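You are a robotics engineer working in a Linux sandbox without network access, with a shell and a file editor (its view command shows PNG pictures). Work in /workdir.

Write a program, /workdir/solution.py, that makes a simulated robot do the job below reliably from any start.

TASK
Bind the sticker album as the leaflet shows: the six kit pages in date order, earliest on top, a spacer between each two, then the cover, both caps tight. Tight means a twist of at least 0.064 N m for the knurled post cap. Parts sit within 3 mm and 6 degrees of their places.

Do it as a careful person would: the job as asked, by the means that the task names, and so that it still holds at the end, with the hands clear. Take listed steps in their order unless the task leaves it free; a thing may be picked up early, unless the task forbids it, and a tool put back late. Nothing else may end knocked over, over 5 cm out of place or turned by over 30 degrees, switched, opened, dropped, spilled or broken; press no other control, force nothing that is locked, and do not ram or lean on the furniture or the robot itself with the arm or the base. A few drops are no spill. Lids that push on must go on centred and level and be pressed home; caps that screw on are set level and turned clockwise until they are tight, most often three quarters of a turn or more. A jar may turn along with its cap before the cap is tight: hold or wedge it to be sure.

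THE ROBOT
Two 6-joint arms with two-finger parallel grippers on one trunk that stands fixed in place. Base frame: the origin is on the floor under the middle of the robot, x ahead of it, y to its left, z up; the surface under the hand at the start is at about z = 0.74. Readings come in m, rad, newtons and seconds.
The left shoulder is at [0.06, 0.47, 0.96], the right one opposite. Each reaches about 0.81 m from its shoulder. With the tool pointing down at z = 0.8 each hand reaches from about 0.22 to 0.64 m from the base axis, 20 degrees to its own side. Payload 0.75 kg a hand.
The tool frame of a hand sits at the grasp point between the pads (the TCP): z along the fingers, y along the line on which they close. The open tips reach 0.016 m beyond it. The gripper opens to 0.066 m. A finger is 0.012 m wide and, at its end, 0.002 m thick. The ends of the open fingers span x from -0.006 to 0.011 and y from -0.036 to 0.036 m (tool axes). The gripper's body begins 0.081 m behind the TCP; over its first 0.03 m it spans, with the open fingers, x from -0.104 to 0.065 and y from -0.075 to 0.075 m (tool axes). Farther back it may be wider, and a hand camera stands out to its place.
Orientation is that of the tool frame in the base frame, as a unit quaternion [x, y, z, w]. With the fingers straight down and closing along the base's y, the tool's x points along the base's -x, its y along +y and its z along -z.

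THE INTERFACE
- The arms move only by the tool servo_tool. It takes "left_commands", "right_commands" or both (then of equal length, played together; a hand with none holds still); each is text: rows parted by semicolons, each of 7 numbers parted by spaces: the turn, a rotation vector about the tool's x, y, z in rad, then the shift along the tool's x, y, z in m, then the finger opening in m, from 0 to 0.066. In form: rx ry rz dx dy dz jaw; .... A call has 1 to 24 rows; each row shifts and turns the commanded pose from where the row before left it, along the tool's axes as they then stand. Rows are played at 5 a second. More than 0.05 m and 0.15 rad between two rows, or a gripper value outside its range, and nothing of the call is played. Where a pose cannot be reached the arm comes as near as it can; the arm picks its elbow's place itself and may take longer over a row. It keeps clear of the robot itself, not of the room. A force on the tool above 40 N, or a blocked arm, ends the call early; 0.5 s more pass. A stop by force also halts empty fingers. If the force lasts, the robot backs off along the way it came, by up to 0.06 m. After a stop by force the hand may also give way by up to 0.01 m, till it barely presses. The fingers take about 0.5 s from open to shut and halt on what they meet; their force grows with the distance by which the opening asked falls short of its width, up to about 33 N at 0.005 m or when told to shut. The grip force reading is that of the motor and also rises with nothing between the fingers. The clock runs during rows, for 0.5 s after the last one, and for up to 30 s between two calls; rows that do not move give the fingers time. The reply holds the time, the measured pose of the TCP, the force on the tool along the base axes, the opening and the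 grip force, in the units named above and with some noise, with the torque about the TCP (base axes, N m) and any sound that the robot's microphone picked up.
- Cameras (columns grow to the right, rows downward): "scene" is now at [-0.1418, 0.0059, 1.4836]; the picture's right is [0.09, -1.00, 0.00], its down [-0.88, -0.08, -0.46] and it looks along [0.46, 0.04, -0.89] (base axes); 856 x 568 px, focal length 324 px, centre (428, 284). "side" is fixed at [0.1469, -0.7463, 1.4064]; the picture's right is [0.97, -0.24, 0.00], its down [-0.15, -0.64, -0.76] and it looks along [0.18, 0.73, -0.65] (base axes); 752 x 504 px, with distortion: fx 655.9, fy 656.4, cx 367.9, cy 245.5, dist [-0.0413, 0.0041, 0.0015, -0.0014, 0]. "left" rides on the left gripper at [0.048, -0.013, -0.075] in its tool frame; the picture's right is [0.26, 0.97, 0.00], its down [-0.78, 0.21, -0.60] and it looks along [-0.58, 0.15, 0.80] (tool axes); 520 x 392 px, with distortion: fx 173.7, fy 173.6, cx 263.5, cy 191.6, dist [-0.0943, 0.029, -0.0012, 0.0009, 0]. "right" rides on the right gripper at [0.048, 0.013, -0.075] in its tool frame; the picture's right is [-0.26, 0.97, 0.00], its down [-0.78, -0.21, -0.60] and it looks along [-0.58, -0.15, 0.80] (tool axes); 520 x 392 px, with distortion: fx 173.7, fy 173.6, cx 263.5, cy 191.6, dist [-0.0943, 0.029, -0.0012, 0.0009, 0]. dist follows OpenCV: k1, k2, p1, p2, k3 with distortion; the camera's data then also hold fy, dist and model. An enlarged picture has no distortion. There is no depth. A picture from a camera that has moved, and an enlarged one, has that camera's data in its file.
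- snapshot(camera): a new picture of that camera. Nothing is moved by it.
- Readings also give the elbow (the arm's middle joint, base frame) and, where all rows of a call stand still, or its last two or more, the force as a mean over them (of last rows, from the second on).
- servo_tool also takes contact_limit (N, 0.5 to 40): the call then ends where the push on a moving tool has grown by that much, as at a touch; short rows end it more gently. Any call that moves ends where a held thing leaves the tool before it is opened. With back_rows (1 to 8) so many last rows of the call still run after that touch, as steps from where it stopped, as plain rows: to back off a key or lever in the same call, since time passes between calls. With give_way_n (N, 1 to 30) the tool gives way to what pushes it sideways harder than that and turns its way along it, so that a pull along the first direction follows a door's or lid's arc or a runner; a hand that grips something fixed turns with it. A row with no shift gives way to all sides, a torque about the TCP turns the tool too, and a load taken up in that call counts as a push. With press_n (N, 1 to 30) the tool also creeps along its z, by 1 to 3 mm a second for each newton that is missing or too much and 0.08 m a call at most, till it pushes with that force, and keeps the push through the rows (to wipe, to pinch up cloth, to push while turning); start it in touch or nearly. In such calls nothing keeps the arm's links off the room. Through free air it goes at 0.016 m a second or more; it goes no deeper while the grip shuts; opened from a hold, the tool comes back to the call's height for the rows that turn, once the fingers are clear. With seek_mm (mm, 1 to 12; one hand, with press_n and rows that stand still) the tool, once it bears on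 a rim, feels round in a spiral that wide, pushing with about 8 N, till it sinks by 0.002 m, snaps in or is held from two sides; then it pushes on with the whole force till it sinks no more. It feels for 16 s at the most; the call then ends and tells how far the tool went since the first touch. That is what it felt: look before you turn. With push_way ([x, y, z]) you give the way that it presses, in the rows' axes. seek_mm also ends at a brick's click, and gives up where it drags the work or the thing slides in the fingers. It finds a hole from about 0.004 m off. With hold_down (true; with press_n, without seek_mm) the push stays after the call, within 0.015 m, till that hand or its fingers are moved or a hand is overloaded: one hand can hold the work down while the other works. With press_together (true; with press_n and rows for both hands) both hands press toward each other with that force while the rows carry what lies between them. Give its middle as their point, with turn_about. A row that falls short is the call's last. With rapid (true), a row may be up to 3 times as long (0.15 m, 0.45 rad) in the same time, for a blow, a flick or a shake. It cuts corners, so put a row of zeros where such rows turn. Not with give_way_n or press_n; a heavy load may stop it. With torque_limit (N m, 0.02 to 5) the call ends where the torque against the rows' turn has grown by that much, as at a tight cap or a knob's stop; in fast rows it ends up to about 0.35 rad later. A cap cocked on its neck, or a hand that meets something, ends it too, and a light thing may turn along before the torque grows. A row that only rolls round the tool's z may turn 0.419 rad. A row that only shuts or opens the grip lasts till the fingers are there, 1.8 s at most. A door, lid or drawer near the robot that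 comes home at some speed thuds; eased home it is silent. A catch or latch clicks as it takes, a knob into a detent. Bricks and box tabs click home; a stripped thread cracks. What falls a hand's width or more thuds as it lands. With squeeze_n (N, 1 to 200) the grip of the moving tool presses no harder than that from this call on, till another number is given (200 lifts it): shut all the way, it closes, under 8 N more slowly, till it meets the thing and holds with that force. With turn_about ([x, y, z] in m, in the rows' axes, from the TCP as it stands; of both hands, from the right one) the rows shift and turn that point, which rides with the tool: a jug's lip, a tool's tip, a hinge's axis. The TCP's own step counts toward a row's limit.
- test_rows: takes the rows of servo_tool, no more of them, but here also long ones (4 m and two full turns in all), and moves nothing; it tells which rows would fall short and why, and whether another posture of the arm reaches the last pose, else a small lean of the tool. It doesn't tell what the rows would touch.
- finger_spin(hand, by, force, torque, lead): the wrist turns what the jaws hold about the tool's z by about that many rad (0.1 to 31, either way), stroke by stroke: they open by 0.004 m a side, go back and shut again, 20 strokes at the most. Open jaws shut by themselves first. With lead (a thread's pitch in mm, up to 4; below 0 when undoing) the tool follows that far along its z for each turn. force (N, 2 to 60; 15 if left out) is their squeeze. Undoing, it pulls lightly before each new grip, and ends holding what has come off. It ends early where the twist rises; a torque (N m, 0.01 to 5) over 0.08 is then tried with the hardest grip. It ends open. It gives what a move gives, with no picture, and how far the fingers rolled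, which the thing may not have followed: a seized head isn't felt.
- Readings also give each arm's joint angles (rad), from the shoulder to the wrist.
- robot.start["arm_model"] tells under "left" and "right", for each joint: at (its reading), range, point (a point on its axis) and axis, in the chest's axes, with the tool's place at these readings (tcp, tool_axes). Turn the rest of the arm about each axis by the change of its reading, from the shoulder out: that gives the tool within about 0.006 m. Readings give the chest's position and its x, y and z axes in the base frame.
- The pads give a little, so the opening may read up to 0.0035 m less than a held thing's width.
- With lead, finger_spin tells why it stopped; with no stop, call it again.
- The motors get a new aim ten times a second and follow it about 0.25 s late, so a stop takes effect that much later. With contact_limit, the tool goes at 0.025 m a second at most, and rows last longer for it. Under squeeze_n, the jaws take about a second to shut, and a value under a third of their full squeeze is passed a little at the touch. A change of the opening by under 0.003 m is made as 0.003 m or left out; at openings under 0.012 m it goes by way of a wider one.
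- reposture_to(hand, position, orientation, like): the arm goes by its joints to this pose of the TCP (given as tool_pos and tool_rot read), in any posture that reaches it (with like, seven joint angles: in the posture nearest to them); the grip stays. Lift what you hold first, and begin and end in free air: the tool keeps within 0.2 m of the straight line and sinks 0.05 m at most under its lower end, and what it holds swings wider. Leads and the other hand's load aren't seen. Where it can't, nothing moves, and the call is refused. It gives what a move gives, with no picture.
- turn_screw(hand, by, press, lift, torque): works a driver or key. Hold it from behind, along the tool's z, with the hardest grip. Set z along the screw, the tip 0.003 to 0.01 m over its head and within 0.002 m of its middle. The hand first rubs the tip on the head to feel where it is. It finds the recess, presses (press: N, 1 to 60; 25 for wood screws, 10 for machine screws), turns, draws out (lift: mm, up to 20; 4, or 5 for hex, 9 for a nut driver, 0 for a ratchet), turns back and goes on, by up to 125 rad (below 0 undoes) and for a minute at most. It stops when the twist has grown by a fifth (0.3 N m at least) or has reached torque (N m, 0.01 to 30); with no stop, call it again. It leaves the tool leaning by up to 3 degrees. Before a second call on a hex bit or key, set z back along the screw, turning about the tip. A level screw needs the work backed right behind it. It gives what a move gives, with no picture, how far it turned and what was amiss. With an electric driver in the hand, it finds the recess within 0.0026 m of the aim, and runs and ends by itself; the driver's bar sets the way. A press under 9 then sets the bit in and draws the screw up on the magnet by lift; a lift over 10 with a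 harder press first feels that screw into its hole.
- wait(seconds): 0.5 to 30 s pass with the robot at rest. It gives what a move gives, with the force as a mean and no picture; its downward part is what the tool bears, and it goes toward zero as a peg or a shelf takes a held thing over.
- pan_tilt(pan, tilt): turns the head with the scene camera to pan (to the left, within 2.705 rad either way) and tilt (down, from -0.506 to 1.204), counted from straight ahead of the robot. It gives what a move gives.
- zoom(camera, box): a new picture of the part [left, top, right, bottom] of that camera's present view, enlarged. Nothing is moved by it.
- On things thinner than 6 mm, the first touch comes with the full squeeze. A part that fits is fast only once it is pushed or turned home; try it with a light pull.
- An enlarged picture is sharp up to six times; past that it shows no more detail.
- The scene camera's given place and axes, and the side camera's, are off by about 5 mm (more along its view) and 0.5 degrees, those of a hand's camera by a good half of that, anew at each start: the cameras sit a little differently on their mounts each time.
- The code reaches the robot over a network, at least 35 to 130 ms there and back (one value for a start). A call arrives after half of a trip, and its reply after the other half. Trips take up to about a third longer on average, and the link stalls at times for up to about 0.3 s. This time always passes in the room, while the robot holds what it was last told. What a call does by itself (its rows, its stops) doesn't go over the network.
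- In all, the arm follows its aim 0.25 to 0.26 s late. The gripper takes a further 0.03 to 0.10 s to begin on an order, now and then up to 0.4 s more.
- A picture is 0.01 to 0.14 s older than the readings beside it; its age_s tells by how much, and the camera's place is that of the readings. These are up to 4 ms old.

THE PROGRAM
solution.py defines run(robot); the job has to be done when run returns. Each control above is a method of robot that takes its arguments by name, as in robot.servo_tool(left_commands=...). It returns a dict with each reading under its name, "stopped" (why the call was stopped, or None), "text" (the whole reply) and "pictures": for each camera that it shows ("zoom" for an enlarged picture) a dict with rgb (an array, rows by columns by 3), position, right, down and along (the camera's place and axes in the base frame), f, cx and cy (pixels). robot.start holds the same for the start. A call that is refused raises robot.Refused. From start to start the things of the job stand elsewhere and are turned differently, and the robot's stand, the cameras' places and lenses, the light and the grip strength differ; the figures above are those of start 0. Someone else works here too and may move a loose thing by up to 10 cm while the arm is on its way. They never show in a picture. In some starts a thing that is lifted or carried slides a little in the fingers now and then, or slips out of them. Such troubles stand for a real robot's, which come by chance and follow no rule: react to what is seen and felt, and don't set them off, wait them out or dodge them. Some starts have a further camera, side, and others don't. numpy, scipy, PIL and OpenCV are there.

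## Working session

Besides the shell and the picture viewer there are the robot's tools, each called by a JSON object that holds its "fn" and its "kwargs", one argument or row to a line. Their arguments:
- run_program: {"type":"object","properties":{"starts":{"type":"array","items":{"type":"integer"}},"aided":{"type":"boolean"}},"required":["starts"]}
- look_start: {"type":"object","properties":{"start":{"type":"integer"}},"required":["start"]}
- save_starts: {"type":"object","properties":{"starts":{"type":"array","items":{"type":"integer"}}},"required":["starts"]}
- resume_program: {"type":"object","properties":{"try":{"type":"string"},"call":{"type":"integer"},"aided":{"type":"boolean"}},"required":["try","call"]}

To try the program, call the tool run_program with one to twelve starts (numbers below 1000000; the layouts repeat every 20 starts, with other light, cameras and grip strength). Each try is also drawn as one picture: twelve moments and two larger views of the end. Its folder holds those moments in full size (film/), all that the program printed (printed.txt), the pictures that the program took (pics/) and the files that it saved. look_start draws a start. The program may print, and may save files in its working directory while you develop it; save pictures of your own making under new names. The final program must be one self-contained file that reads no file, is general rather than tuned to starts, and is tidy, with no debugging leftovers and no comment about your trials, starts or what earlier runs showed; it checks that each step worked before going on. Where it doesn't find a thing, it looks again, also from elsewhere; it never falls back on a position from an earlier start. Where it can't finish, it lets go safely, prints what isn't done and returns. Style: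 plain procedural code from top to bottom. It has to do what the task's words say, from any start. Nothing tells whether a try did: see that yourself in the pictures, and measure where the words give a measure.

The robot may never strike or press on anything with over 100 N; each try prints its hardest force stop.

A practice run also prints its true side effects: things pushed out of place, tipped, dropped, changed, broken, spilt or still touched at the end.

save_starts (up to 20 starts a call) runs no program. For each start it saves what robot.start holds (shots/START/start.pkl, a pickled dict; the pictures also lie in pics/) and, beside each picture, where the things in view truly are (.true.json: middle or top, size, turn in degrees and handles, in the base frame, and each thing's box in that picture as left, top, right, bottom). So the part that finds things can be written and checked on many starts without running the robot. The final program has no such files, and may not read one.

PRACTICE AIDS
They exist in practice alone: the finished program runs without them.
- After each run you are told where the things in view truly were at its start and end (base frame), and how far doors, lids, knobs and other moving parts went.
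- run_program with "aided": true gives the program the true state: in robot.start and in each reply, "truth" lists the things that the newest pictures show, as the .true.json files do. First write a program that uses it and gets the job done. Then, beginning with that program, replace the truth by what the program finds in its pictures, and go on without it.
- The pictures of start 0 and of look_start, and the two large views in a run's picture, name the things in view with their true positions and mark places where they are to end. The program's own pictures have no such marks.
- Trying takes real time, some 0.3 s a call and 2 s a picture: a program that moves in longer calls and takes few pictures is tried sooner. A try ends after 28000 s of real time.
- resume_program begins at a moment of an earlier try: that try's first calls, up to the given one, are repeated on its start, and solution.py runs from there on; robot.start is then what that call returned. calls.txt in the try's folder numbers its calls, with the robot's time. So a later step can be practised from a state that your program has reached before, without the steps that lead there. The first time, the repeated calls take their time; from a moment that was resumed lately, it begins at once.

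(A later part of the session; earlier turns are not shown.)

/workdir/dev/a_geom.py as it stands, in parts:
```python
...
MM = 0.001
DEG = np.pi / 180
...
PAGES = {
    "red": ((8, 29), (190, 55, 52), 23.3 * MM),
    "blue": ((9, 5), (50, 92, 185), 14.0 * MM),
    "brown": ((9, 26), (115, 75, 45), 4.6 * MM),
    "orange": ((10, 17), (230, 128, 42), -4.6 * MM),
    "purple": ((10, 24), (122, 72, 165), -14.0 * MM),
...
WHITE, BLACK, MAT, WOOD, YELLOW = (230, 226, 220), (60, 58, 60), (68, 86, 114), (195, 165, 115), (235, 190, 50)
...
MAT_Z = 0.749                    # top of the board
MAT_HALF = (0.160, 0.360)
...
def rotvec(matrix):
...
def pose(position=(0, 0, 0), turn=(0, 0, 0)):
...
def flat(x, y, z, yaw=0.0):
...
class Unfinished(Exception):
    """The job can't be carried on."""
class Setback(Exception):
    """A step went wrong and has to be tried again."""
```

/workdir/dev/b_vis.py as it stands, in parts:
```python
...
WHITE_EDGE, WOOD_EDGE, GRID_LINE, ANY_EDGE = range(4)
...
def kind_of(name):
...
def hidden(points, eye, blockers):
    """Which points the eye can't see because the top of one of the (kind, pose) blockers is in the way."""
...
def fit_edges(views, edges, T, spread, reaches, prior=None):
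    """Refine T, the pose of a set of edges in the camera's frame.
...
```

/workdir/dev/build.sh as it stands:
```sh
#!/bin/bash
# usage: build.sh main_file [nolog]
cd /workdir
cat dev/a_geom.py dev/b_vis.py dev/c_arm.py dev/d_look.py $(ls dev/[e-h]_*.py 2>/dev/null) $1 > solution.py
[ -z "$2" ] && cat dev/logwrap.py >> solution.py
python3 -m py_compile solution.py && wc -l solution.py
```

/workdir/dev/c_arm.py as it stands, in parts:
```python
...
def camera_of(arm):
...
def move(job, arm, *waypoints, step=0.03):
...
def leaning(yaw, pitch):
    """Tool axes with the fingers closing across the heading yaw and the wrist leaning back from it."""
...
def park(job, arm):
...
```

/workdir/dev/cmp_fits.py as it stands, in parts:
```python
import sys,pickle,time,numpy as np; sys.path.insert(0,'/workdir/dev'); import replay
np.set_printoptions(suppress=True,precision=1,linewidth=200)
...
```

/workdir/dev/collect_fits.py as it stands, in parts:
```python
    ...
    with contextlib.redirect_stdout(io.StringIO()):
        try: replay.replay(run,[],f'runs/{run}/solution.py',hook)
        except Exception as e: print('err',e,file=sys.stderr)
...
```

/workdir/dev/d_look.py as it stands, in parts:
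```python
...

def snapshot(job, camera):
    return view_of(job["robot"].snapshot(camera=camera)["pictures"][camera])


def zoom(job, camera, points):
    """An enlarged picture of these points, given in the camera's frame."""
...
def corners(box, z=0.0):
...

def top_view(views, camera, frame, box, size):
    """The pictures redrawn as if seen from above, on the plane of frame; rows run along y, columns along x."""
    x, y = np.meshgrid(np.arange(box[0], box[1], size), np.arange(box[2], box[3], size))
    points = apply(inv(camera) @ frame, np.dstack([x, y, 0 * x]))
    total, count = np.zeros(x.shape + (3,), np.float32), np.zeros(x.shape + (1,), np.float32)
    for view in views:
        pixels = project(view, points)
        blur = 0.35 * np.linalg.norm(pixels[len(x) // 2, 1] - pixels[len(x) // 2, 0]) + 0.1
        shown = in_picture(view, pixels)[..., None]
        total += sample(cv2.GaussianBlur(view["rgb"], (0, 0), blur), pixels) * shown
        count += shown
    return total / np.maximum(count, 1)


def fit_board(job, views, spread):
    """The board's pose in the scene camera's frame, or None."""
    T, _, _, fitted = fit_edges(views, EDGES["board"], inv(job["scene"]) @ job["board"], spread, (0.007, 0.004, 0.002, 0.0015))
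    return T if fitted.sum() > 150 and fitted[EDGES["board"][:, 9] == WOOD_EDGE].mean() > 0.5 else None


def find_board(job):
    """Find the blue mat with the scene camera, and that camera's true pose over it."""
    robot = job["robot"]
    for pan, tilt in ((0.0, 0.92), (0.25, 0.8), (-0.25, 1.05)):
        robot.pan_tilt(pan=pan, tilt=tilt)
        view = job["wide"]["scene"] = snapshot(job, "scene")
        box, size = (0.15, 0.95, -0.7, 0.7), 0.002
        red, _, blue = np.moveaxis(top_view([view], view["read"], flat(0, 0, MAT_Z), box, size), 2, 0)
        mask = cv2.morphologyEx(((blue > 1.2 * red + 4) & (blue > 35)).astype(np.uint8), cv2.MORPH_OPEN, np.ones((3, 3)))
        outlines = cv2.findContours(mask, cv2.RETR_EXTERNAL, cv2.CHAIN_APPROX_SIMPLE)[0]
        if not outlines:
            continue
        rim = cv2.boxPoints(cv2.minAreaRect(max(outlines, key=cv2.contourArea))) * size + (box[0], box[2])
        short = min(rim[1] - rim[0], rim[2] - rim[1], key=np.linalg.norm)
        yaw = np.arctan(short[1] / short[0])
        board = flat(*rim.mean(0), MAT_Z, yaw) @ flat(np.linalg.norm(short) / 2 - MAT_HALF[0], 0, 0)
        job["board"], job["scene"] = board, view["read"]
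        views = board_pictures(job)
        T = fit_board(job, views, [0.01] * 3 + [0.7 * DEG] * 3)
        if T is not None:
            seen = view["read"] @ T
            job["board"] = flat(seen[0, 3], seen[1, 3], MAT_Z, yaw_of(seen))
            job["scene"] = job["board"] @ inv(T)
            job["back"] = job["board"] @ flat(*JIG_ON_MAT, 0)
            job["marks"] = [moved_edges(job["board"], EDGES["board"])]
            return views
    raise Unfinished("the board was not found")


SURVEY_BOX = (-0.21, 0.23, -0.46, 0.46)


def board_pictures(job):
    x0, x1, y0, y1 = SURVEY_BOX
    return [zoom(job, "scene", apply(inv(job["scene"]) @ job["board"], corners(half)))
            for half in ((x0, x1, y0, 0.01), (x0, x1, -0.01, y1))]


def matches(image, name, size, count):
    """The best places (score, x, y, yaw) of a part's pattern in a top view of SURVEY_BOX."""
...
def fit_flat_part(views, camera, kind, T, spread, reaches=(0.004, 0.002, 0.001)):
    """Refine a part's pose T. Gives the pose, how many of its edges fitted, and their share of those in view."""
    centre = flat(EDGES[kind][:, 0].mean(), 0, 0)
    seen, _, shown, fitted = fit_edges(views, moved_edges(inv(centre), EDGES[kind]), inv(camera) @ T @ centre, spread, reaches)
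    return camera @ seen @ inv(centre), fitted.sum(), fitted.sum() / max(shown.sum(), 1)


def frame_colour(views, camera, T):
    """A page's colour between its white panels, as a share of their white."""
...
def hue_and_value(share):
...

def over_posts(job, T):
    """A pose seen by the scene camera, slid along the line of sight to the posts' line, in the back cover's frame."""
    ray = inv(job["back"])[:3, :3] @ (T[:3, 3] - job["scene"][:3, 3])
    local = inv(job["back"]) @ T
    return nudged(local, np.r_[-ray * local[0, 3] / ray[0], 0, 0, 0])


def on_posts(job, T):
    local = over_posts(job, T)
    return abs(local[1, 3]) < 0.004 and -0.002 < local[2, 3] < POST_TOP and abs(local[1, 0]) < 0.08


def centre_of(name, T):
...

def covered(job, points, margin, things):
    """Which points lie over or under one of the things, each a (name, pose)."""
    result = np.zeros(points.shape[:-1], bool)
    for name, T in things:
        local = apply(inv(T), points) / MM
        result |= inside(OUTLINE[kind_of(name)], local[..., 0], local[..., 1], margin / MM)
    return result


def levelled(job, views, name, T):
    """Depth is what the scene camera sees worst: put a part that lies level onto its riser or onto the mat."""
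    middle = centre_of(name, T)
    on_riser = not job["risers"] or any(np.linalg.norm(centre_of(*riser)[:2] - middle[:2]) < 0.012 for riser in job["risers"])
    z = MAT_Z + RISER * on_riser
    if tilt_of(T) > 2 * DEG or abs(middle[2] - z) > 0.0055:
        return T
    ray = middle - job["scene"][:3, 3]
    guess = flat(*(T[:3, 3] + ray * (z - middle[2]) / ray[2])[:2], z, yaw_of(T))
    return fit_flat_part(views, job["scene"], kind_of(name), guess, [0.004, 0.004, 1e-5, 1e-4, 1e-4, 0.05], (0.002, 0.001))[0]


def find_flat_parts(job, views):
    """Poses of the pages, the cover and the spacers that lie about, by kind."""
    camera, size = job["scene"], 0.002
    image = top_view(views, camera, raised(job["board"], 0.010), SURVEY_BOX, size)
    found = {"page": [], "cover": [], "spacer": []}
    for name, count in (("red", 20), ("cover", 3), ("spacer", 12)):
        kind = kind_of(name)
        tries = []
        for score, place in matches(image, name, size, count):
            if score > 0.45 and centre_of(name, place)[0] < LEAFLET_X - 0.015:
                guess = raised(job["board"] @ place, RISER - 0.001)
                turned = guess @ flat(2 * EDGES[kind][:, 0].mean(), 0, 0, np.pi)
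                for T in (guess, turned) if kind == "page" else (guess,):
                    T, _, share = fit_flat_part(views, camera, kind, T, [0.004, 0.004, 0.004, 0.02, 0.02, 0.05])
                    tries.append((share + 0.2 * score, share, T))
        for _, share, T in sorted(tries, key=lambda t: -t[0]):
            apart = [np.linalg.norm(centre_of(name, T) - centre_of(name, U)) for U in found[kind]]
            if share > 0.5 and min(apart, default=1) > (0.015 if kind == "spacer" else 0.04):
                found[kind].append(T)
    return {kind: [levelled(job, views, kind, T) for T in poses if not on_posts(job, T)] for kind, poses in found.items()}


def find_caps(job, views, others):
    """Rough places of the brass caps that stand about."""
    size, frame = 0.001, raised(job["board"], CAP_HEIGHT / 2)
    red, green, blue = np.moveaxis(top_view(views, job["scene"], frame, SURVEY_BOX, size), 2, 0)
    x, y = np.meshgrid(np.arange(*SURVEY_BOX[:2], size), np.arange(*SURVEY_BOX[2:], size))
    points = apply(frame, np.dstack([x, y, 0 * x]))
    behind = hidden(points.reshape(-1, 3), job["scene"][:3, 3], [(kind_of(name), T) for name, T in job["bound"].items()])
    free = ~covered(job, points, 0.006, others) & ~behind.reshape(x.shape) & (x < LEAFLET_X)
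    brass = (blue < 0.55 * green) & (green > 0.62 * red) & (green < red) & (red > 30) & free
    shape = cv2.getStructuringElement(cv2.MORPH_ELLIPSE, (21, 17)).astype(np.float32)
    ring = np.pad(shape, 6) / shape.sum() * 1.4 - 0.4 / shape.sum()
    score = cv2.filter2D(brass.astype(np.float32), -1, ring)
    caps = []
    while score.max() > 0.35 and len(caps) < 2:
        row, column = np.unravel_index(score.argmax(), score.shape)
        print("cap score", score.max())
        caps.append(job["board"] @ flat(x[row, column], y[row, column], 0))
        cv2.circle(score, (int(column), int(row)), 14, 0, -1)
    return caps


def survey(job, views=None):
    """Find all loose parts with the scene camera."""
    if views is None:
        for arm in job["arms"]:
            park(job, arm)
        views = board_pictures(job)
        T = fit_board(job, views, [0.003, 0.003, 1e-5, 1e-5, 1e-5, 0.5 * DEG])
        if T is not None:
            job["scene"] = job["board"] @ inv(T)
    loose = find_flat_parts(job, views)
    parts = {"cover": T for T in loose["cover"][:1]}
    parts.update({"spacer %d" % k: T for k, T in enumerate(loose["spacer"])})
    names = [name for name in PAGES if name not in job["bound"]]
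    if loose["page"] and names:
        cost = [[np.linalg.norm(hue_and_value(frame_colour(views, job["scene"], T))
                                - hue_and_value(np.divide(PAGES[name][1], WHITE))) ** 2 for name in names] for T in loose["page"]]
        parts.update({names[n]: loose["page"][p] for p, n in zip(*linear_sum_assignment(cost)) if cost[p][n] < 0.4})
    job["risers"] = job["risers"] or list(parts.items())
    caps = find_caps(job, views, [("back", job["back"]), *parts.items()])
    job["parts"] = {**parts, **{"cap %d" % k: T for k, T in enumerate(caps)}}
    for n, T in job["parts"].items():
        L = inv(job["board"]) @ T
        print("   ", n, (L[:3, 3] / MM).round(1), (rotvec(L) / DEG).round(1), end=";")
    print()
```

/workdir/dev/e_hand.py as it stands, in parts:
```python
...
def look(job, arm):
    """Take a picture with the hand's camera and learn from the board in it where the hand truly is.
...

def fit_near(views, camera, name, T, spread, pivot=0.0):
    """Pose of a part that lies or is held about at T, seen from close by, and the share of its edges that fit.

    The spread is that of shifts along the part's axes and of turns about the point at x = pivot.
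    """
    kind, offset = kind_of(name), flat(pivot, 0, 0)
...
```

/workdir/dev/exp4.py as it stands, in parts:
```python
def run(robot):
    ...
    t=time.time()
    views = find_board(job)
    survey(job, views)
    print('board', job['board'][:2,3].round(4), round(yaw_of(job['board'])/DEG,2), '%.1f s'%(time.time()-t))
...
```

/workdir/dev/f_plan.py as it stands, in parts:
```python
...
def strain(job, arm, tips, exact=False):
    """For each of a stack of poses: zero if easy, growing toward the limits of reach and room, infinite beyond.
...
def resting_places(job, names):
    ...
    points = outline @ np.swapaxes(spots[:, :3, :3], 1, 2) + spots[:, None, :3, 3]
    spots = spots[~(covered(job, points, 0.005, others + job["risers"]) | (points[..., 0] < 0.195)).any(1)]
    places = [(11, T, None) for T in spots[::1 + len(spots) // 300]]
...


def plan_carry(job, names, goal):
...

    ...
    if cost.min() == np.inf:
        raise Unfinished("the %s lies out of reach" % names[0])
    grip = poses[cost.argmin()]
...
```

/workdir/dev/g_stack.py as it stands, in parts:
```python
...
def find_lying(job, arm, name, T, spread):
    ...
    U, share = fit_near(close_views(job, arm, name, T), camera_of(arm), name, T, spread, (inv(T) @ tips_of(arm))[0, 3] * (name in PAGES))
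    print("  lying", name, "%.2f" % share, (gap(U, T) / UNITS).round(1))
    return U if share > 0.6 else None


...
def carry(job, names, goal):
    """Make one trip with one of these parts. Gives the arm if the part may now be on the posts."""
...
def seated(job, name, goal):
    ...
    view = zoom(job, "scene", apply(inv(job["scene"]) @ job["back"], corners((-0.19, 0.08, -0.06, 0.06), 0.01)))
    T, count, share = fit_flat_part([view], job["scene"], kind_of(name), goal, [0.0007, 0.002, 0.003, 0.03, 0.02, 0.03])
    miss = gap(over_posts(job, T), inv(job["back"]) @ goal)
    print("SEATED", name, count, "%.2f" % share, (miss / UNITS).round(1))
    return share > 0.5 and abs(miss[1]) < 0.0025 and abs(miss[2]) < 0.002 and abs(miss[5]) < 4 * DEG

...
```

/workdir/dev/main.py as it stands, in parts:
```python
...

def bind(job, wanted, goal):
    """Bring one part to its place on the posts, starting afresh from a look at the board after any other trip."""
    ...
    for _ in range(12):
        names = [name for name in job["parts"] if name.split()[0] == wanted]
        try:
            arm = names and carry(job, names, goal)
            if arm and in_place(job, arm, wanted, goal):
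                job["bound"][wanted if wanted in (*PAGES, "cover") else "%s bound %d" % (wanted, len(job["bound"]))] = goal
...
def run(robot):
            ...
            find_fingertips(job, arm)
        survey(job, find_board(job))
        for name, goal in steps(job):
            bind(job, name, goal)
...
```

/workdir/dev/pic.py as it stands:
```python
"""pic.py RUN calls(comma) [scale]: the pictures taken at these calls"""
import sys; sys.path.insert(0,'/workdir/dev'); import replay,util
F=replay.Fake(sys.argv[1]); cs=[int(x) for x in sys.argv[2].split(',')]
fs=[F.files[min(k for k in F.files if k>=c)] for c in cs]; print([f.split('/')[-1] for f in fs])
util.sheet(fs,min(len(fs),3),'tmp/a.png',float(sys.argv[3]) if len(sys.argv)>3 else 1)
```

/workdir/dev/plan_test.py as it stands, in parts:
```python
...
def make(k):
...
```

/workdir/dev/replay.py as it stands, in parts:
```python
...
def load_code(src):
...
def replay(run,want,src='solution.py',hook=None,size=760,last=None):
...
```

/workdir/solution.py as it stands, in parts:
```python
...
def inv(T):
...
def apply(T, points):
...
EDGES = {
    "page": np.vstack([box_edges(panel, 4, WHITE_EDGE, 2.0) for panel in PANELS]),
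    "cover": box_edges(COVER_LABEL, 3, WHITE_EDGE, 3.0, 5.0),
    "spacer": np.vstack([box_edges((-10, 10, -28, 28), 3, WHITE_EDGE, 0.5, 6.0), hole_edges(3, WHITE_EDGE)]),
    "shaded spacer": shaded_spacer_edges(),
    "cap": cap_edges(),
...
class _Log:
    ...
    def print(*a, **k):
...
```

View /workdir/tmp/a.png

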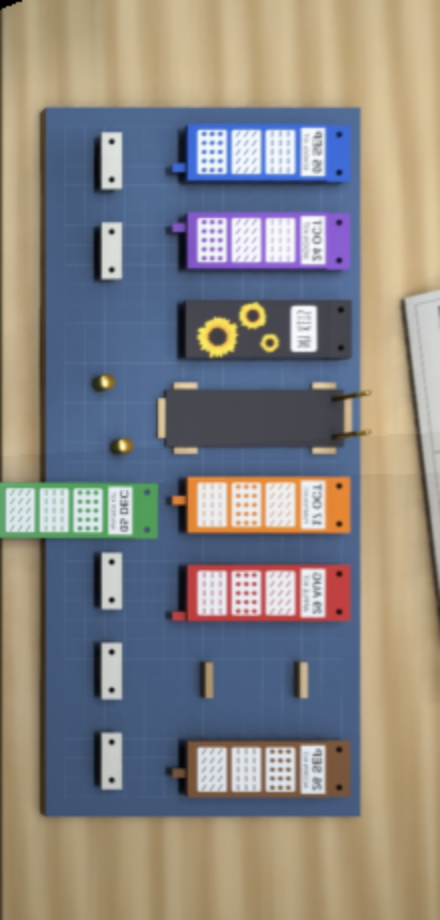

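```bash
cd /workdir && python3 - <<'E'
def sub(f,a,b):
    t=open(f).read(); assert a in t,(f,a); open(f,'w').write(t.replace(a,b))
f='dev/d_look.py'
sub(f,'Gives the pose, how many of its edges fitted, and their share','Gives the pose, which of its edges fitted, and their share')
sub(f,'return camera @ seen @ inv(centre), fitted.sum(), fitted.sum() / max(shown.sum(), 1)','return camera @ seen @ inv(centre), fitted, fitted.sum() / max(shown.sum(), 1)')
sub(f,'''                    T, _, share = fit_flat_part(views, camera, kind, T, [0.004, 0.004, 0.004, 0.02, 0.02, 0.05])
                    tries.append((share + 0.2 * score, share, T))
        for _, share, T in sorted(tries, key=lambda t: -t[0]):
            apart = [np.linalg.norm(centre_of(name, T) - centre_of(name, U)) for U in found[kind]]
            if share > 0.5 and min(apart, default=1) > (0.015 if kind == "spacer" else 0.04):
                found[kind].append(T)
''','''                    T, fitted, share = fit_flat_part(views, camera, kind, T, [0.004, 0.004, 0.004, 0.02, 0.02, 0.05])
                    tries.append((fitted.mean() + 0.2 * score, T, fitted, share))
        for _, T, fitted, share in sorted(tries, key=lambda t: -t[0]):
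            taken = covered(apply(T, EDGES[kind][:, :3]), 0.003, [(name, U) for U in found[kind]])
            if share > 0.5 and (fitted & ~taken).mean() > 0.35:
                found[kind].append(T)
''')
sub('dev/g_stack.py','T, count, share = fit_flat_part','T, _, share = fit_flat_part')
sub('dev/g_stack.py','name, count, "%.2f"','name, "%.2f"')
sub(f,'def covered(job, points,','def covered(points,')
sub(f,'covered(job, ','covered(')
sub('dev/f_plan.py','covered(job, ','covered(')
E
dev/build.sh dev/main.py; cat > dev/resurvey.py <<'E'
"""resurvey.py RUN...: rerun each logged survey with the current code and list differences"""
import sys,io,contextlib,copy; sys.path.insert(0,'/workdir/dev'); import replay,numpy as np
N=replay.load_code('solution.py'); o=sys.stdout
for run in sys.argv[1:]:
    k=[0]
    def hook(G):
        f=G['find_flat_parts']
        def g(job,views):
            r=f(job,views); s=N['find_flat_parts'](job,views); k[0]+=1
            for kind in r:
                a=[T[:3,3] for T in r[kind]]; b=[T[:3,3] for T in s[kind]]
                gone=[p.round(3) for p in a if min([np.linalg.norm(p-q) for q in b],default=1)>0.001]
                new=[p.round(3) for p in b if min([np.linalg.norm(p-q) for q in a],default=1)>0.001]
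                if gone or new: print(run,views[0]['num'],kind,'gone',gone,'new',new,file=o)
            return r
        G['find_flat_parts']=g
    with contextlib.redirect_stdout(io.StringIO()): replay.replay(run,[],f'runs/{run}/solution.py',hook)
    print(run,k,'surveys')
E
(python3 dev/resurvey.py 028_start30 028_start35 026_start14 026_start18 & python3 dev/resurvey.py 022_start6 025_start14 & wait)
```

```text
1607 solution.py
028_start30 50 page gone [array([ 0.17, -0.02,  0.75])] new []
028_start30 [2] surveys
028_start35 59 page gone [array([ 0.21, -0.01,  0.75])] new []
028_start35 [2] surveys
026_start14 [4] surveys
026_start18 [7] surveys
022_start6 [5] surveys
025_start14 [11] surveys
```

```bash
cd /workdir && cp -r dev dev_2130 && python3 - <<'E'
def sub(f,a,b):
    t=open(f).read(); assert a in t,(f,a); open(f,'w').write(t.replace(a,b))
f='dev/d_look.py'
sub(f,'''def fit_board(job, views, spread):
    """The board's pose in the scene camera's frame, or None."""
    T, _, _, fitted = fit_edges(views, EDGES["board"], inv(job["scene"]) @ job["board"], spread, (0.007, 0.004, 0.002, 0.0015))
    return T if fitted.sum() > 150 and fitted[EDGES["board"][:, 9] == WOOD_EDGE].mean() > 0.5 else None
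''','''def board_pictures(job, name, camera):
    x0, x1, y0, y1 = SURVEY_BOX
    return [zoom(job, name, apply(inv(camera) @ job["board"], corners(half))) for half in ((x0, x1, y0, 0.01), (x0, x1, -0.01, y1))]


def fit_board(job, views, camera, spread):
    """The board's pose in the camera's frame, or None."""
    T, _, _, fitted = fit_edges(views, EDGES["board"], inv(camera) @ job["board"], spread, (0.007, 0.004, 0.002, 0.0015))
    return T if fitted.sum() > 150 and fitted[EDGES["board"][:, 9] == WOOD_EDGE].mean() > 0.3 else None
''')
sub(f,'''SURVEY_BOX = (-0.21, 0.23, -0.46, 0.46)


def board_pictures(job):
    x0, x1, y0, y1 = SURVEY_BOX
    return [zoom(job, "scene", apply(inv(job["scene"]) @ job["board"], corners(half)))
            for half in ((x0, x1, y0, 0.01), (x0, x1, -0.01, y1))]


''','')
sub(f,'''looking

def snapshot''','''looking

SURVEY_BOX = (-0.21, 0.23, -0.46, 0.46)      # what is searched, from the middle of the mat


def snapshot''')
sub(f,'''        board = flat(*rim.mean(0), MAT_Z, yaw) @ flat(np.linalg.norm(short) / 2 - MAT_HALF[0], 0, 0)
        job["board"], job["scene"] = board, view["read"]
        views = board_pictures(job)
        T = fit_board(job, views, [0.01] * 3 + [0.7 * DEG] * 3)
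''','''        job["board"] = flat(*rim.mean(0), MAT_Z, yaw) @ flat(np.linalg.norm(short) / 2 - MAT_HALF[0], 0, 0)
        views = board_pictures(job, "scene", view["read"])
        T = fit_board(job, views, view["read"], [0.01] * 3 + [0.7 * DEG] * 3)
''')
sub(f,'''def over_posts(job, T):
    """A pose seen by the scene camera, slid along the line of sight to the posts' line, in the back cover's frame."""
    ray = inv(job["back"])[:3, :3] @ (T[:3, 3] - job["scene"][:3, 3])''','''def over_posts(job, camera, T):
    """A pose seen from afar, slid along the line of sight to the posts' line, in the back cover's frame."""
    ray = inv(job["back"])[:3, :3] @ (T[:3, 3] - camera[:3, 3])''')
sub(f,'''def on_posts(job, T):
    local = over_posts(job, T)''','''def on_posts(job, camera, T):
    local = over_posts(job, camera, T)''')
sub(f,'def levelled(job, views, name, T):\n    """Depth is what the scene camera sees worst:','def levelled(job, views, camera, name, T):\n    """Depth is what a far camera sees worst:')
sub(f,'ray = middle - job["scene"][:3, 3]','ray = middle - camera[:3, 3]')
sub(f,'return fit_flat_part(views, job["scene"], kind_of(name), guess','return fit_flat_part(views, camera, kind_of(name), guess')
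sub(f,'def find_flat_parts(job, views):','def find_flat_parts(job, views, camera):')
sub(f,'camera, size = job["scene"], 0.002','size = 0.002')
sub(f,'''    return {kind: [levelled(job, views, kind, T) for T in poses if not on_posts(job, T)] for kind, poses in found.items()}''',
'''    return {kind: [levelled(job, views, camera, kind, T) for T in poses if not on_posts(job, camera, T)]
            for kind, poses in found.items()}''')
sub(f,'def find_caps(job, views, others):','def find_caps(job, views, camera, others):')
sub(f,'top_view(views, job["scene"], frame,','top_view(views, camera, frame,')
sub(f,'hidden(points.reshape(-1, 3), job["scene"][:3, 3],','hidden(points.reshape(-1, 3), camera[:3, 3],')
t=open(f).read(); i=t.index('def survey(')
t=t[:i]+'''def find_parts(job, views, camera):
    """The poses of all loose parts in these pictures, by name; the pages are told apart by their colours."""
    loose = find_flat_parts(job, views, camera)
    parts = {"cover": T for T in loose["cover"][:1]}
    parts.update({"spacer %d" % k: T for k, T in enumerate(loose["spacer"])})
    names = [name for name in PAGES if name not in job["bound"]]
    if loose["page"] and names:
        cost = [[np.linalg.norm(hue_and_value(frame_colour(views, camera, T))
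                                - hue_and_value(np.divide(PAGES[name][1], WHITE))) ** 2 for name in names] for T in loose["page"]]
        parts.update({names[n]: loose["page"][p] for p, n in zip(*linear_sum_assignment(cost)) if cost[p][n] < 0.4})
    job["risers"] = job["risers"] or list(parts.items())
    caps = find_caps(job, views, camera, [("back", job["back"]), *parts.items()])
    parts.update({"cap %d" % k: T for k, T in enumerate(caps)})
    for n, T in parts.items():
        L = inv(job["board"]) @ T
        print("   ", n, (L[:3, 3] / MM).round(1), (rotvec(L) / DEG).round(1), end=";")
    print()
    return parts


def survey(job):
    """Find all loose parts anew with the scene camera."""
    for arm in job["arms"]:
        park(job, arm)
    views = board_pictures(job, "scene", job["scene"])
    T = fit_board(job, views, job["scene"], [0.003, 0.003, 1e-5, 1e-5, 1e-5, 0.5 * DEG])
    if T is not None:
        job["scene"] = job["board"] @ inv(T)
    job["parts"] = find_parts(job, views, job["scene"])
'''
open(f,'w').write(t)
sub('dev/g_stack.py','over_posts(job, T)','over_posts(job, job["scene"], T)')
sub('dev/main.py','survey(job, find_board(job))','views = find_board(job)\n        job["parts"] = find_parts(job, views, job["scene"])')
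sub('dev/f_plan.py','raise Unfinished("the %s lies out of reach"','raise Setback("the %s lies out of reach"')
sub('dev/e_hand.py','def fit_near(','''def search(job, wanted):
    """Look for a part that the scene camera misses with the hands' cameras, from over each half of the board."""
    for arm in job["arms"]:
        park(job, arm)
    for arm, side in zip(job["arms"], (1, -1)):
        move(job, arm, job["board"] @ pose((-0.06, 0.2 * side, 0.2), leaning(0, 25 * DEG)))
        look(job, arm)
        views = board_pictures(job, arm["name"], camera_of(arm))
        T = fit_board(job, views, camera_of(arm), [0.005] * 3 + [DEG] * 3)
        park(job, arm)
        if T is not None:
            found = find_parts(job, views, job["board"] @ inv(T))
            job["parts"].update({name: U for name, U in found.items() if name.split()[0] == wanted})


def fit_near(''')
sub('dev/main.py','''        names = [name for name in job["parts"] if name.split()[0] == wanted]
        try:
            arm = names and carry(job, names, goal)
''','''        try:
            if not named(job, wanted):
                search(job, wanted)
            arm = named(job, wanted) and carry(job, named(job, wanted), goal)
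''')
sub('dev/main.py','def bind(','''def named(job, wanted):
    return [name for name in job["parts"] if name.split()[0] == wanted]


def bind(''')
E
sed -e 's/^        for name, goal in steps(job):/        for w in ("cap", "spacer"):\n            search(job, w)\n        return\n        for name, goal in steps(job):/' dev/main.py > tmp/m.py && dev/build.sh tmp/m.py
```

```text
1635 solution.py
```

{"fn": "run_program", "kwargs": {
  "starts": [18,6],
  "aided": true
}}

```text
start 18: the program ran to its end; ended at 61 s after 38 calls; force stops 0; side effects: none; picture: runs/029_start18/film.png
truly, at the start (base frame, m): green winter kit page middle [0.541, 0.3, 0.759], turned -90.0 degrees; spacer strip middle [0.39, 0.38, 0.758], turned -90.0 degrees; purple moon kit page middle [0.541, -0.14, 0.759], turned -90.0 degrees; spacer strip middle [0.39, 0.29, 0.758], turned -90.0 degrees; orange pumpkin kit page middle [0.541, 0.124, 0.759], turned -90.0 degrees; spacer strip middle [0.39, 0.2, 0.758], turned -90.0 degrees; brown acorn kit page middle [0.541, 0.388, 0.759], turned -90.0 degrees; spacer strip middle [0.39, -0.13, 0.758], turned -90.0 degrees; blue school kit page middle [0.541, -0.228, 0.759], turned -90.0 degrees; spacer strip middle [0.39, -0.22, 0.758], turned -90.0 degrees; red apple kit page middle [0.541, 0.212, 0.759], turned -90.0 degrees; album front cover middle [0.547, -0.052, 0.757], turned -90.0 degrees; knurled post cap middle [0.385, 0.071, 0.756], turned 90.0 degrees; knurled post cap middle [0.385, 0.001, 0.756], turned 90.0 degrees; album board middle [0.49, 0.08, 0.748], turned -90.0 degrees; album back cover middle [0.54, 0.036, 0.769], turned -90.0 degrees
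truly, at the end (base frame, m): green winter kit page middle [0.541, 0.3, 0.759], turned -90.0 degrees; spacer strip middle [0.39, 0.38, 0.758], turned -90.0 degrees; purple moon kit page middle [0.541, -0.14, 0.759], turned -90.0 degrees; spacer strip middle [0.39, 0.29, 0.758], turned -90.0 degrees; orange pumpkin kit page middle [0.541, 0.124, 0.759], turned -90.0 degrees; spacer strip middle [0.39, 0.2, 0.758], turned -90.0 degrees; brown acorn kit page middle [0.541, 0.388, 0.759], turned -90.0 degrees; spacer strip middle [0.39, -0.13, 0.758], turned -90.0 degrees; blue school kit page middle [0.541, -0.228, 0.759], turned -90.0 degrees; spacer strip middle [0.39, -0.22, 0.758], turned -90.0 degrees; red apple kit page middle [0.541, 0.212, 0.759], turned -90.0 degrees; album front cover middle [0.547, -0.052, 0.757], turned -90.0 degrees; knurled post cap middle [0.385, 0.071, 0.756], turned 90.0 degrees; knurled post cap middle [0.385, 0.001, 0.756], turned 90.0 degrees

start 6: the program ran to its end; ended at 61 s after 38 calls; force stops 0; side effects: none; picture: runs/029_start6/film.png
truly, at the start (base frame, m): green winter kit page middle [0.441, 0.15, 0.759], turned -90.0 degrees; spacer strip middle [0.29, 0.23, 0.758], turned -90.0 degrees; purple moon kit page middle [0.441, -0.29, 0.759], turned -90.0 degrees; spacer strip middle [0.29, 0.14, 0.758], turned -90.0 degrees; orange pumpkin kit page middle [0.441, -0.026, 0.759], turned -90.0 degrees; spacer strip middle [0.29, 0.05, 0.758], turned -90.0 degrees; brown acorn kit page middle [0.441, 0.238, 0.759], turned -90.0 degrees; spacer strip middle [0.29, -0.28, 0.758], turned -90.0 degrees; blue school kit page middle [0.441, -0.378, 0.759], turned -90.0 degrees; spacer strip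 middle [0.29, -0.37, 0.758], turned -90.0 degrees; red apple kit page middle [0.441, 0.062, 0.759], turned -90.0 degrees; album front cover middle [0.447, -0.202, 0.757], turned -90.0 degrees; knurled post cap middle [0.285, -0.079, 0.756], turned 90.0 degrees; knurled post cap middle [0.285, -0.149, 0.756], turned 90.0 degrees; album board middle [0.39, -0.07, 0.748], turned -90.0 degrees; album back cover middle [0.44, -0.114, 0.769], turned -90.0 degrees
truly, at the end (base frame, m): green winter kit page middle [0.441, 0.15, 0.759], turned -90.0 degrees; spacer strip middle [0.29, 0.23, 0.758], turned -90.0 degrees; purple moon kit page middle [0.441, -0.29, 0.759], turned -90.0 degrees; spacer strip middle [0.29, 0.14, 0.758], turned -90.0 degrees; orange pumpkin kit page middle [0.441, -0.026, 0.759], turned -90.0 degrees; spacer strip middle [0.29, 0.05, 0.758], turned -90.0 degrees; brown acorn kit page middle [0.441, 0.238, 0.759], turned -90.0 degrees; spacer strip middle [0.29, -0.28, 0.758], turned -90.0 degrees; blue school kit page middle [0.441, -0.378, 0.759], turned -90.0 degrees; spacer strip middle [0.29, -0.37, 0.758], turned -90.0 degrees; red apple kit page middle [0.441, 0.062, 0.759], turned -90.0 degrees; album front cover middle [0.447, -0.202, 0.757], turned -90.0 degrees; knurled post cap middle [0.285, -0.079, 0.756], turned 90.0 degrees; knurled post cap middle [0.285, -0.149, 0.756], turned 90.0 degrees
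```

```bash
cd /workdir && for s in 18 6; do sed -e 's/;  *[0-9]* */; /g' runs/029_start$s/debug.txt | tr -s ' ' | cut -c1-700; done
```

```text
 6 left tips 18 [ 3.9 -0.73 19.45] [-0.01 0.03 0.17]
 12 right tips 18 [-1.85 0.13 21.97] [ 0.03 -0. -0.19]
 16 cap score 0.5390335
 16 cap score 0.51301116
 16 cover [ 129. -131.9 8. ] [-0. 0. 0.2]; spacer 0 [ -99.9 -299.9 8. ] [-0. -0. 0.1]; spacer 1 [ -99.9 -209.9 8. ] [-0. -0. 0.1]; spacer 2 [-99.9 120. 8. ] [ 0. -0. -0.]; spacer 3 [-99.9 299.9 8. ] [ 0. -0. -0.]; spacer 4 [-99.9 210. 8. ] [ 0. 0. -180.]; orange [129.1 44. 8. ] [-0. 0. -0.]; red [129.1 132. 8. ] [-0. 0. 0.]; blue [ 129.1 -308. 8. ] [ 0. -0. -0.]; brown [129.1 308. 8. ] [-0. 0. 0.]; green [129.1 220. 8. ] [-0. 0. 0.]; purple [ 129.1 -220. 8. ] [ 0. -0. -0.]; cap 0 [-104. -9. 0.] [0. 0. 0.]; cap 1 [-104. -79. 0.] [0. 0. 0.];
 20 look left 0.81 True 0 (0, [(236, 229), (186, 155)]) moved [11.7 11.7 0.5 -0.9 1.9 1.5] sd [0.15 0.1 0.11 0.02 0.05 0.01]
 25 look right 0.80 True 0 (0, [(267, 255), (210, 173)]) moved [ 0.1 10.3 2.5 2.9 -0. -2.4] sd [0.13 0.1 0.1 0.02 0.04 0.01]
 28 cover [ -58.7 -217.1 0. ] [-0. 0. 0.1];
 30 look left 0.80 False 0 (0, [(246, 231), (192, 158)]) moved [-0.1 -0. -0.1 0. -0.1 0. ] sd [0.14 0.1 0.1 0.02 0.04 0.01]

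 35 look right 0.81 False 0 (0, [(259, 235), (205, 171)]) moved [-0.1 -0. 0.3 0. -0. 0. ] sd [0.13 0.1 0.1 0.02 0.04 0.01]
 38 spacer 0 [ -99.7 -210. 8. ] [ -0. 0. 179.9];
END sim 61 real 105
 6 left tips 18 [ 4.5 -1.01 18.03] [ 0.1 0.03 -0.04]
 12 right tips 18 [ 4.7 -0.57 16.42] [-0.05 -0.03 -0.14]
 16 cap score 0.63568777
 16 cap score 0.57992566
 16 cover [ 129.1 -132. 8. ] [-0. 0. 0.]; spacer 0 [ -99.9 -209.9 8. ] [-0. -0. -0.]; spacer 1 [-99.9 210. 8. ] [ 0. -0. 0.]; spacer 2 [-99.9 299.9 8. ] [ 0. 0. -180.]; spacer 3 [ -99.9 -299.9 8. ] [-0. -0. 0.]; spacer 4 [-99.8 120. 8. ] [ 0. -0. -0.]; orange [129.2 43.9 8. ] [0. 0. 0.]; red [129.1 131.9 8. ] [-0. 0. 0.]; brown [129.1 307.9 8. ] [-0. 0. -0.]; blue [ 129.2 -308.1 8. ] [0. 0. 0.]; green [129.1 219.9 8. ] [-0. 0. 0.]; purple [ 129.2 -220.1 8. ] [0. 0. 0.]; cap 0 [-105. -80. 0.] [0. 0. 0.]; cap 1 [-104. -10. 0.] [0. 0. 0.];
 20 look left 0.81 True 0 (0, [(238, 230), (189, 158)]) moved [-1.5 5.8 3.4 -0.1 -0.5 -1. ] sd [0.14 0.1 0.1 0.02 0.04 0.01]
 25 look right 0.82 True 0 (0, [(249, 244), (197, 166)]) moved [ 1.3 5.9 -1.4 0.5 1.5 -1.6] sd [0.13 0.1 0.09 0.02 0.04 0.01]
 28 spacer 0 [ -99.7 -210. 8. ] [ -0. 0. 179.9];
 30 look left 0.83 False 0 (0, [(243, 240), (190, 162)]) moved [-0.2 0.2 -0.3 0. -0.1 0. ] sd [0.13 0.1 0.1 0.02 0.04 0.01]
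 33 cap score 0.41040894
 33 cap 0 [ 5. -139. 0.] [0. 0. 0.];
 35 look right 0.81 False 0 (0, [(242, 233), (191, 159)]) moved [-0.1 0.3 -0.1 0. -0. -0. ] sd [0.13 0.11 0.1 0.02 0.04 0.01]

END sim 61 real 102
```

```bash
cd /workdir && python3 dev/pic.py 029_start6 25,26,27,30,31,32; sed -n 25,27p runs/029_start6/calls.txt | cut -c1-200
```

```text
['030_right.png', '031_zoom.png', '032_zoom.png', '036_left.png', '037_zoom.png', '038_zoom.png']
25 33.0 s snapshot
26 34.0 s zoom
27 34.1 s zoom
```

View /workdir/tmp/a.png

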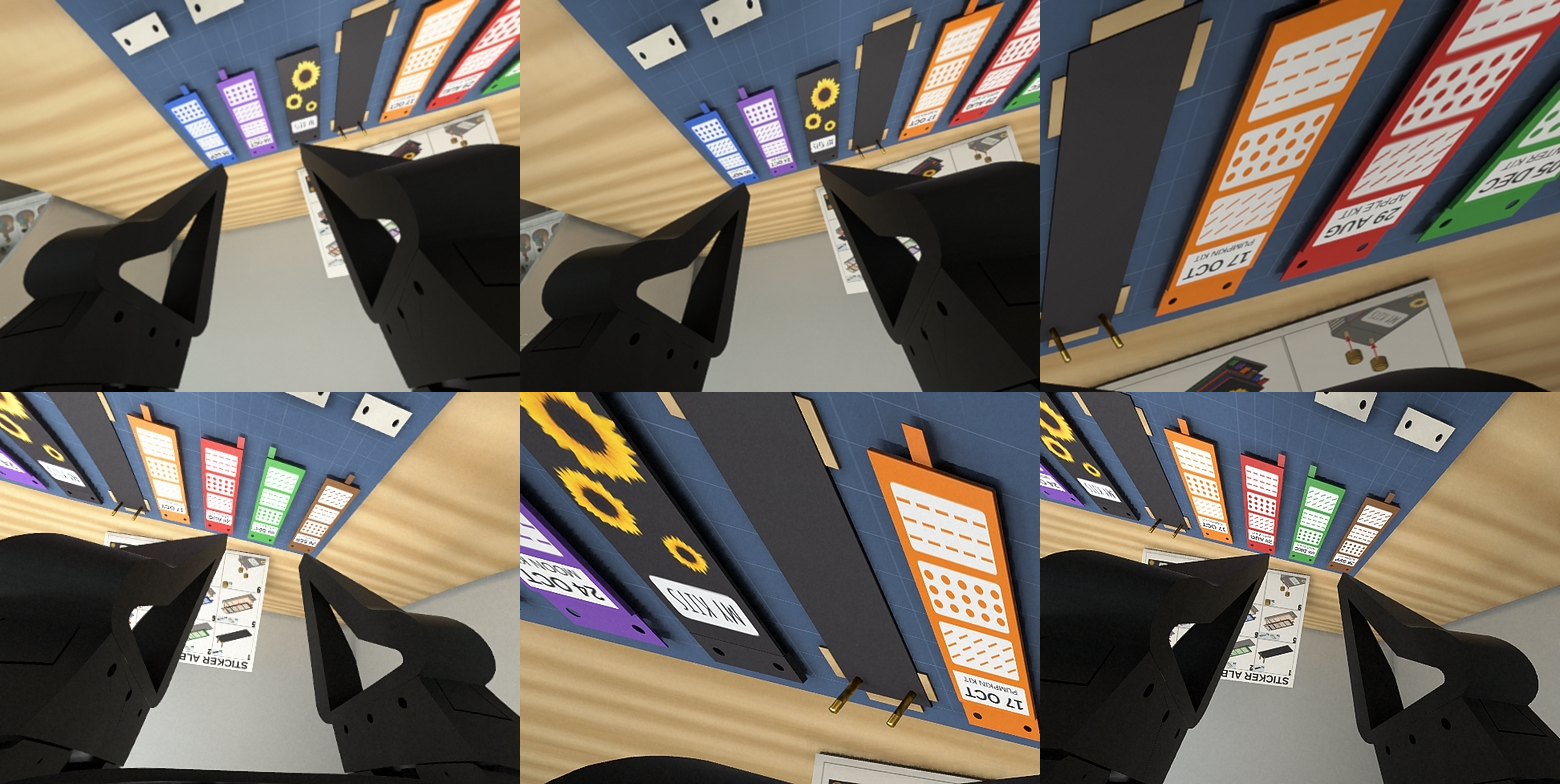

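```bash
cd /workdir && python3 - <<'E'
def sub(f,a,b):
    t=open(f).read(); assert a in t,(f,a); open(f,'w').write(t.replace(a,b))
sub('dev/d_look.py','''        blur = 0.35 * np.linalg.norm(pixels[len(x) // 2, 1] - pixels[len(x) // 2, 0]) + 0.1
''','''        blur = 0.35 * np.linalg.norm(np.diff(pixels, axis=1)[len(x) // 2, x.shape[1] // 2]) + 0.1
''')
sub('dev/e_hand.py','pose((-0.06, 0.2 * side, 0.2), leaning(0, 25 * DEG))','pose((-0.1, 0.15 * side, 0.22), leaning(0, 12 * DEG))')
E
dev/build.sh tmp/m.py; python3 dev/replay.py 029_start6 - | grep -v "look\|tips" | tr -s ' ' | cut -c1-600; python3 - <<'E'
import sys; sys.path.insert(0,'dev')
import os; os.chdir('/workdir')
exec(open('dev/plan_test.py').read().split("if __name__")[0])
for k in (0,6,3,18,15):
    job=make(k)
    for arm,side in zip(job['arms'],(1,-1)):
        T=job["board"] @ pose((-0.1, 0.15 * side, 0.22), leaning(0, 12 * DEG)); print(k,side,strain(job,arm,T[None]))
E
```

```text
1635 solution.py
cap score 0.64312273
cap score 0.58364314
 cover [ 129.1 -132. 8. ] [-0. 0. 0.]; spacer 0 [-99.9 299.9 8. ] [ 0. 0. -180.]; spacer 1 [ -99.9 -209.9 8. ] [-0. -0. -0.]; spacer 2 [-99.9 210. 8. ] [ 0. -0. 0.]; spacer 3 [ -99.9 -299.9 8. ] [-0. -0. 0.]; spacer 4 [-99.8 120. 8. ] [ 0. -0. -0.]; orange [129.2 43.9 8. ] [0. 0. 0.]; red [129.1 131.9 8. ] [-0. 0. 0.]; brown [129.1 307.9 8. ] [-0. 0. -0.]; green [129.1 219.9 8. ] [-0. 0. 0.]; blue [ 129.2 -308.1 8. ] [0. 0. 0.]; purple [ 129.2 -220.1 8. ] [0. 0. 0.]; cap 0 [-105. -80. 0.] [0. 0. 0.]; cap 1 [-104. -10. 0.] [0. 0. 0.];
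 cover [ 129.2 -131.9 8. ] [-0. -0. -0.]; spacer 0 [ -99.7 -300.1 8. ] [-0. -0. 0.]; spacer 1 [ -99.7 -210. 8. ] [ -0. 0. 179.9]; spacer 2 [-9.7 40.1 19.7] [ -5. 4.9 178.4]; orange [128.9 44. 8. ] [-0. 0. 0.]; blue [ 129.5 -307.9 8. ] [-0. -0. 0.1]; purple [ 129.3 -219.8 8. ] [-0. -0. 0.1]; red [-27.9 131.7 8. ] [ -0. -0. -179.9];
 cover [ 128.9 -131.8 8. ] [ 0. 0. -0.1]; spacer 0 [-99.6 299.9 8. ] [ 0. -0. -0.]; spacer 1 [86.4 46.7 24. ] [-11.3 0.7 179.2]; spacer 2 [-8.5 42.9 17.5] [ 3.1 -3.8 1.2]; brown [129.4 308. 8. ] [ 0. -0. -0.]; red [129.2 132.1 8. ] [0. 0. 0.1]; orange [129.2 44. 8. ] [0. 0. 0.1]; green [129.3 220. 8. ] [ 0. -0. 0.1];
 cover [ 129.2 -131.9 8. ] [-0. -0. -0.2]; spacer 0 [ -99.7 -300. 8. ] [-0. -0. 0.1]; spacer 1 [-9.8 40.1 19.4] [ -4.8 4.2 178.7]; orange [128.9 44. 8. ] [-0. 0. 0.]; purple [ 129.3 -219.8 8. ] [-0. -0. 0.1]; blue [ 129.5 -308. 8. ] [-0. -0. 0.]; red [-27.9 131.6 8. ] [ -0. -0. -179.9];
0 1 [0.28370254]
0 -1 [0.25530274]
6 1 [0.31468961]
6 -1 [0.2144203]
3 1 [0.20535951]
3 -1 [0.32005057]
18 1 [0.12054203]
18 -1 [0.22408253]
15 1 [0.21830034]
15 -1 [0.12778131]
```

```bash
cd /workdir && dev/build.sh dev/main.py
```

```text
1632 solution.py
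```

{"fn": "run_program", "kwargs": {
  "starts": [35,30],
  "aided": true
}}

```text
start 35: the program ran to its end; ended at 1350 s after 1094 calls; force stops 0; side effects: none; picture: runs/030_start35/film.png
truly, at the start (base frame, m): green winter kit page middle [0.541, 0.15, 0.759], turned -90.0 degrees; spacer strip middle [0.39, 0.23, 0.758], turned -90.0 degrees; purple moon kit page middle [0.541, -0.29, 0.759], turned -90.0 degrees; spacer strip middle [0.39, 0.14, 0.758], turned -90.0 degrees; orange pumpkin kit page middle [0.541, -0.026, 0.759], turned -90.0 degrees; spacer strip middle [0.39, 0.05, 0.758], turned -90.0 degrees; brown acorn kit page middle [0.541, 0.238, 0.759], turned -90.0 degrees; spacer strip middle [0.39, -0.28, 0.758], turned -90.0 degrees; blue school kit page middle [0.541, -0.378, 0.759], turned -90.0 degrees; spacer strip middle [0.39, -0.37, 0.758], turned -90.0 degrees; red apple kit page middle [0.541, 0.062, 0.759], turned -90.0 degrees; album front cover middle [0.547, -0.202, 0.757], turned -90.0 degrees; knurled post cap middle [0.399, -0.094, 0.756], turned -103.0 degrees; knurled post cap middle [0.385, -0.149, 0.756], turned 90.0 degrees; album board middle [0.49, -0.07, 0.748], turned -90.0 degrees; album back cover middle [0.54, -0.114, 0.769], turned -90.0 degrees
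truly, at the end (base frame, m): green winter kit page middle [0.53, -0.117, 0.754], turned -91.0 degrees; spacer strip middle [0.608, -0.118, 0.759], turned -91.0 degrees; purple moon kit page middle [0.53, -0.117, 0.758], turned -91.0 degrees; spacer strip middle [0.608, -0.118, 0.763], turned -91.0 degrees; orange pumpkin kit page middle [0.53, -0.117, 0.762], turned -91.0 degrees; spacer strip middle [0.608, -0.118, 0.754], turned -91.0 degrees; brown acorn kit page middle [0.531, -0.117, 0.766], turned -91.0 degrees; spacer strip middle [0.609, -0.118, 0.767], turned -91.0 degrees; blue school kit page middle [0.531, -0.117, 0.77], turned -91.0 degrees; spacer strip middle [0.609, -0.118, 0.771], turned -91.0 degrees; red apple kit page middle [0.531, -0.117, 0.775], turned -91.0 degrees; album front cover middle [0.537, -0.117, 0.777], turned -91.0 degrees; knurled post cap middle [0.609, -0.099, 0.788], turned -75.0 degrees; knurled post cap middle [0.609, -0.137, 0.788], turned 125.0 degrees
1092 Done: the album is bound.

start 30: the program ran to its end; ended at 1104 s after 846 calls; force stops 0; side effects: none; picture: runs/030_start30/film.png
truly, at the start (base frame, m): green winter kit page middle [0.491, 0.15, 0.759], turned -90.0 degrees; spacer strip middle [0.34, 0.23, 0.758], turned -90.0 degrees; purple moon kit page middle [0.491, -0.29, 0.759], turned -90.0 degrees; spacer strip middle [0.34, 0.14, 0.758], turned -90.0 degrees; orange pumpkin kit page middle [0.491, -0.026, 0.759], turned -90.0 degrees; spacer strip middle [0.34, 0.05, 0.758], turned -90.0 degrees; brown acorn kit page middle [0.491, 0.238, 0.759], turned -90.0 degrees; spacer strip middle [0.34, -0.28, 0.758], turned -90.0 degrees; blue school kit page middle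 [0.491, -0.378, 0.759], turned -90.0 degrees; spacer strip middle [0.34, -0.37, 0.758], turned -90.0 degrees; red apple kit page middle [0.491, 0.062, 0.759], turned -90.0 degrees; album front cover middle [0.497, -0.202, 0.757], turned -90.0 degrees; knurled post cap middle [0.353, -0.085, 0.756], turned -48.0 degrees; knurled post cap middle [0.335, -0.149, 0.756], turned 90.0 degrees; album board middle [0.44, -0.07, 0.748], turned -90.0 degrees; album back cover middle [0.49, -0.114, 0.769], turned -90.0 degrees
truly, at the end (base frame, m): green winter kit page middle [0.488, -0.114, 0.754], turned -90.0 degrees; spacer strip middle [0.566, -0.115, 0.767], turned -90.0 degrees; purple moon kit page middle [0.488, -0.115, 0.758], turned -90.0 degrees; spacer strip middle [0.566, -0.115, 0.771], turned -89.0 degrees; orange pumpkin kit page middle [0.488, -0.115, 0.762], turned -90.0 degrees; spacer strip middle [0.566, -0.115, 0.754], turned -90.0 degrees; brown acorn kit page middle [0.488, -0.115, 0.766], turned -90.0 degrees; spacer strip middle [0.566, -0.115, 0.759], turned -90.0 degrees; blue school kit page middle [0.488, -0.117, 0.77], turned -89.0 degrees; spacer strip middle [0.566, -0.115, 0.763], turned -90.0 degrees; red apple kit page middle [0.488, -0.117, 0.775], turned -89.0 degrees; album front cover middle [0.494, -0.117, 0.777], turned -89.0 degrees; knurled post cap middle [0.566, -0.096, 0.788], turned -20.0 degrees; knurled post cap middle [0.566, -0.134, 0.788], turned 44.0 degrees
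844 Done: the album is bound.
```

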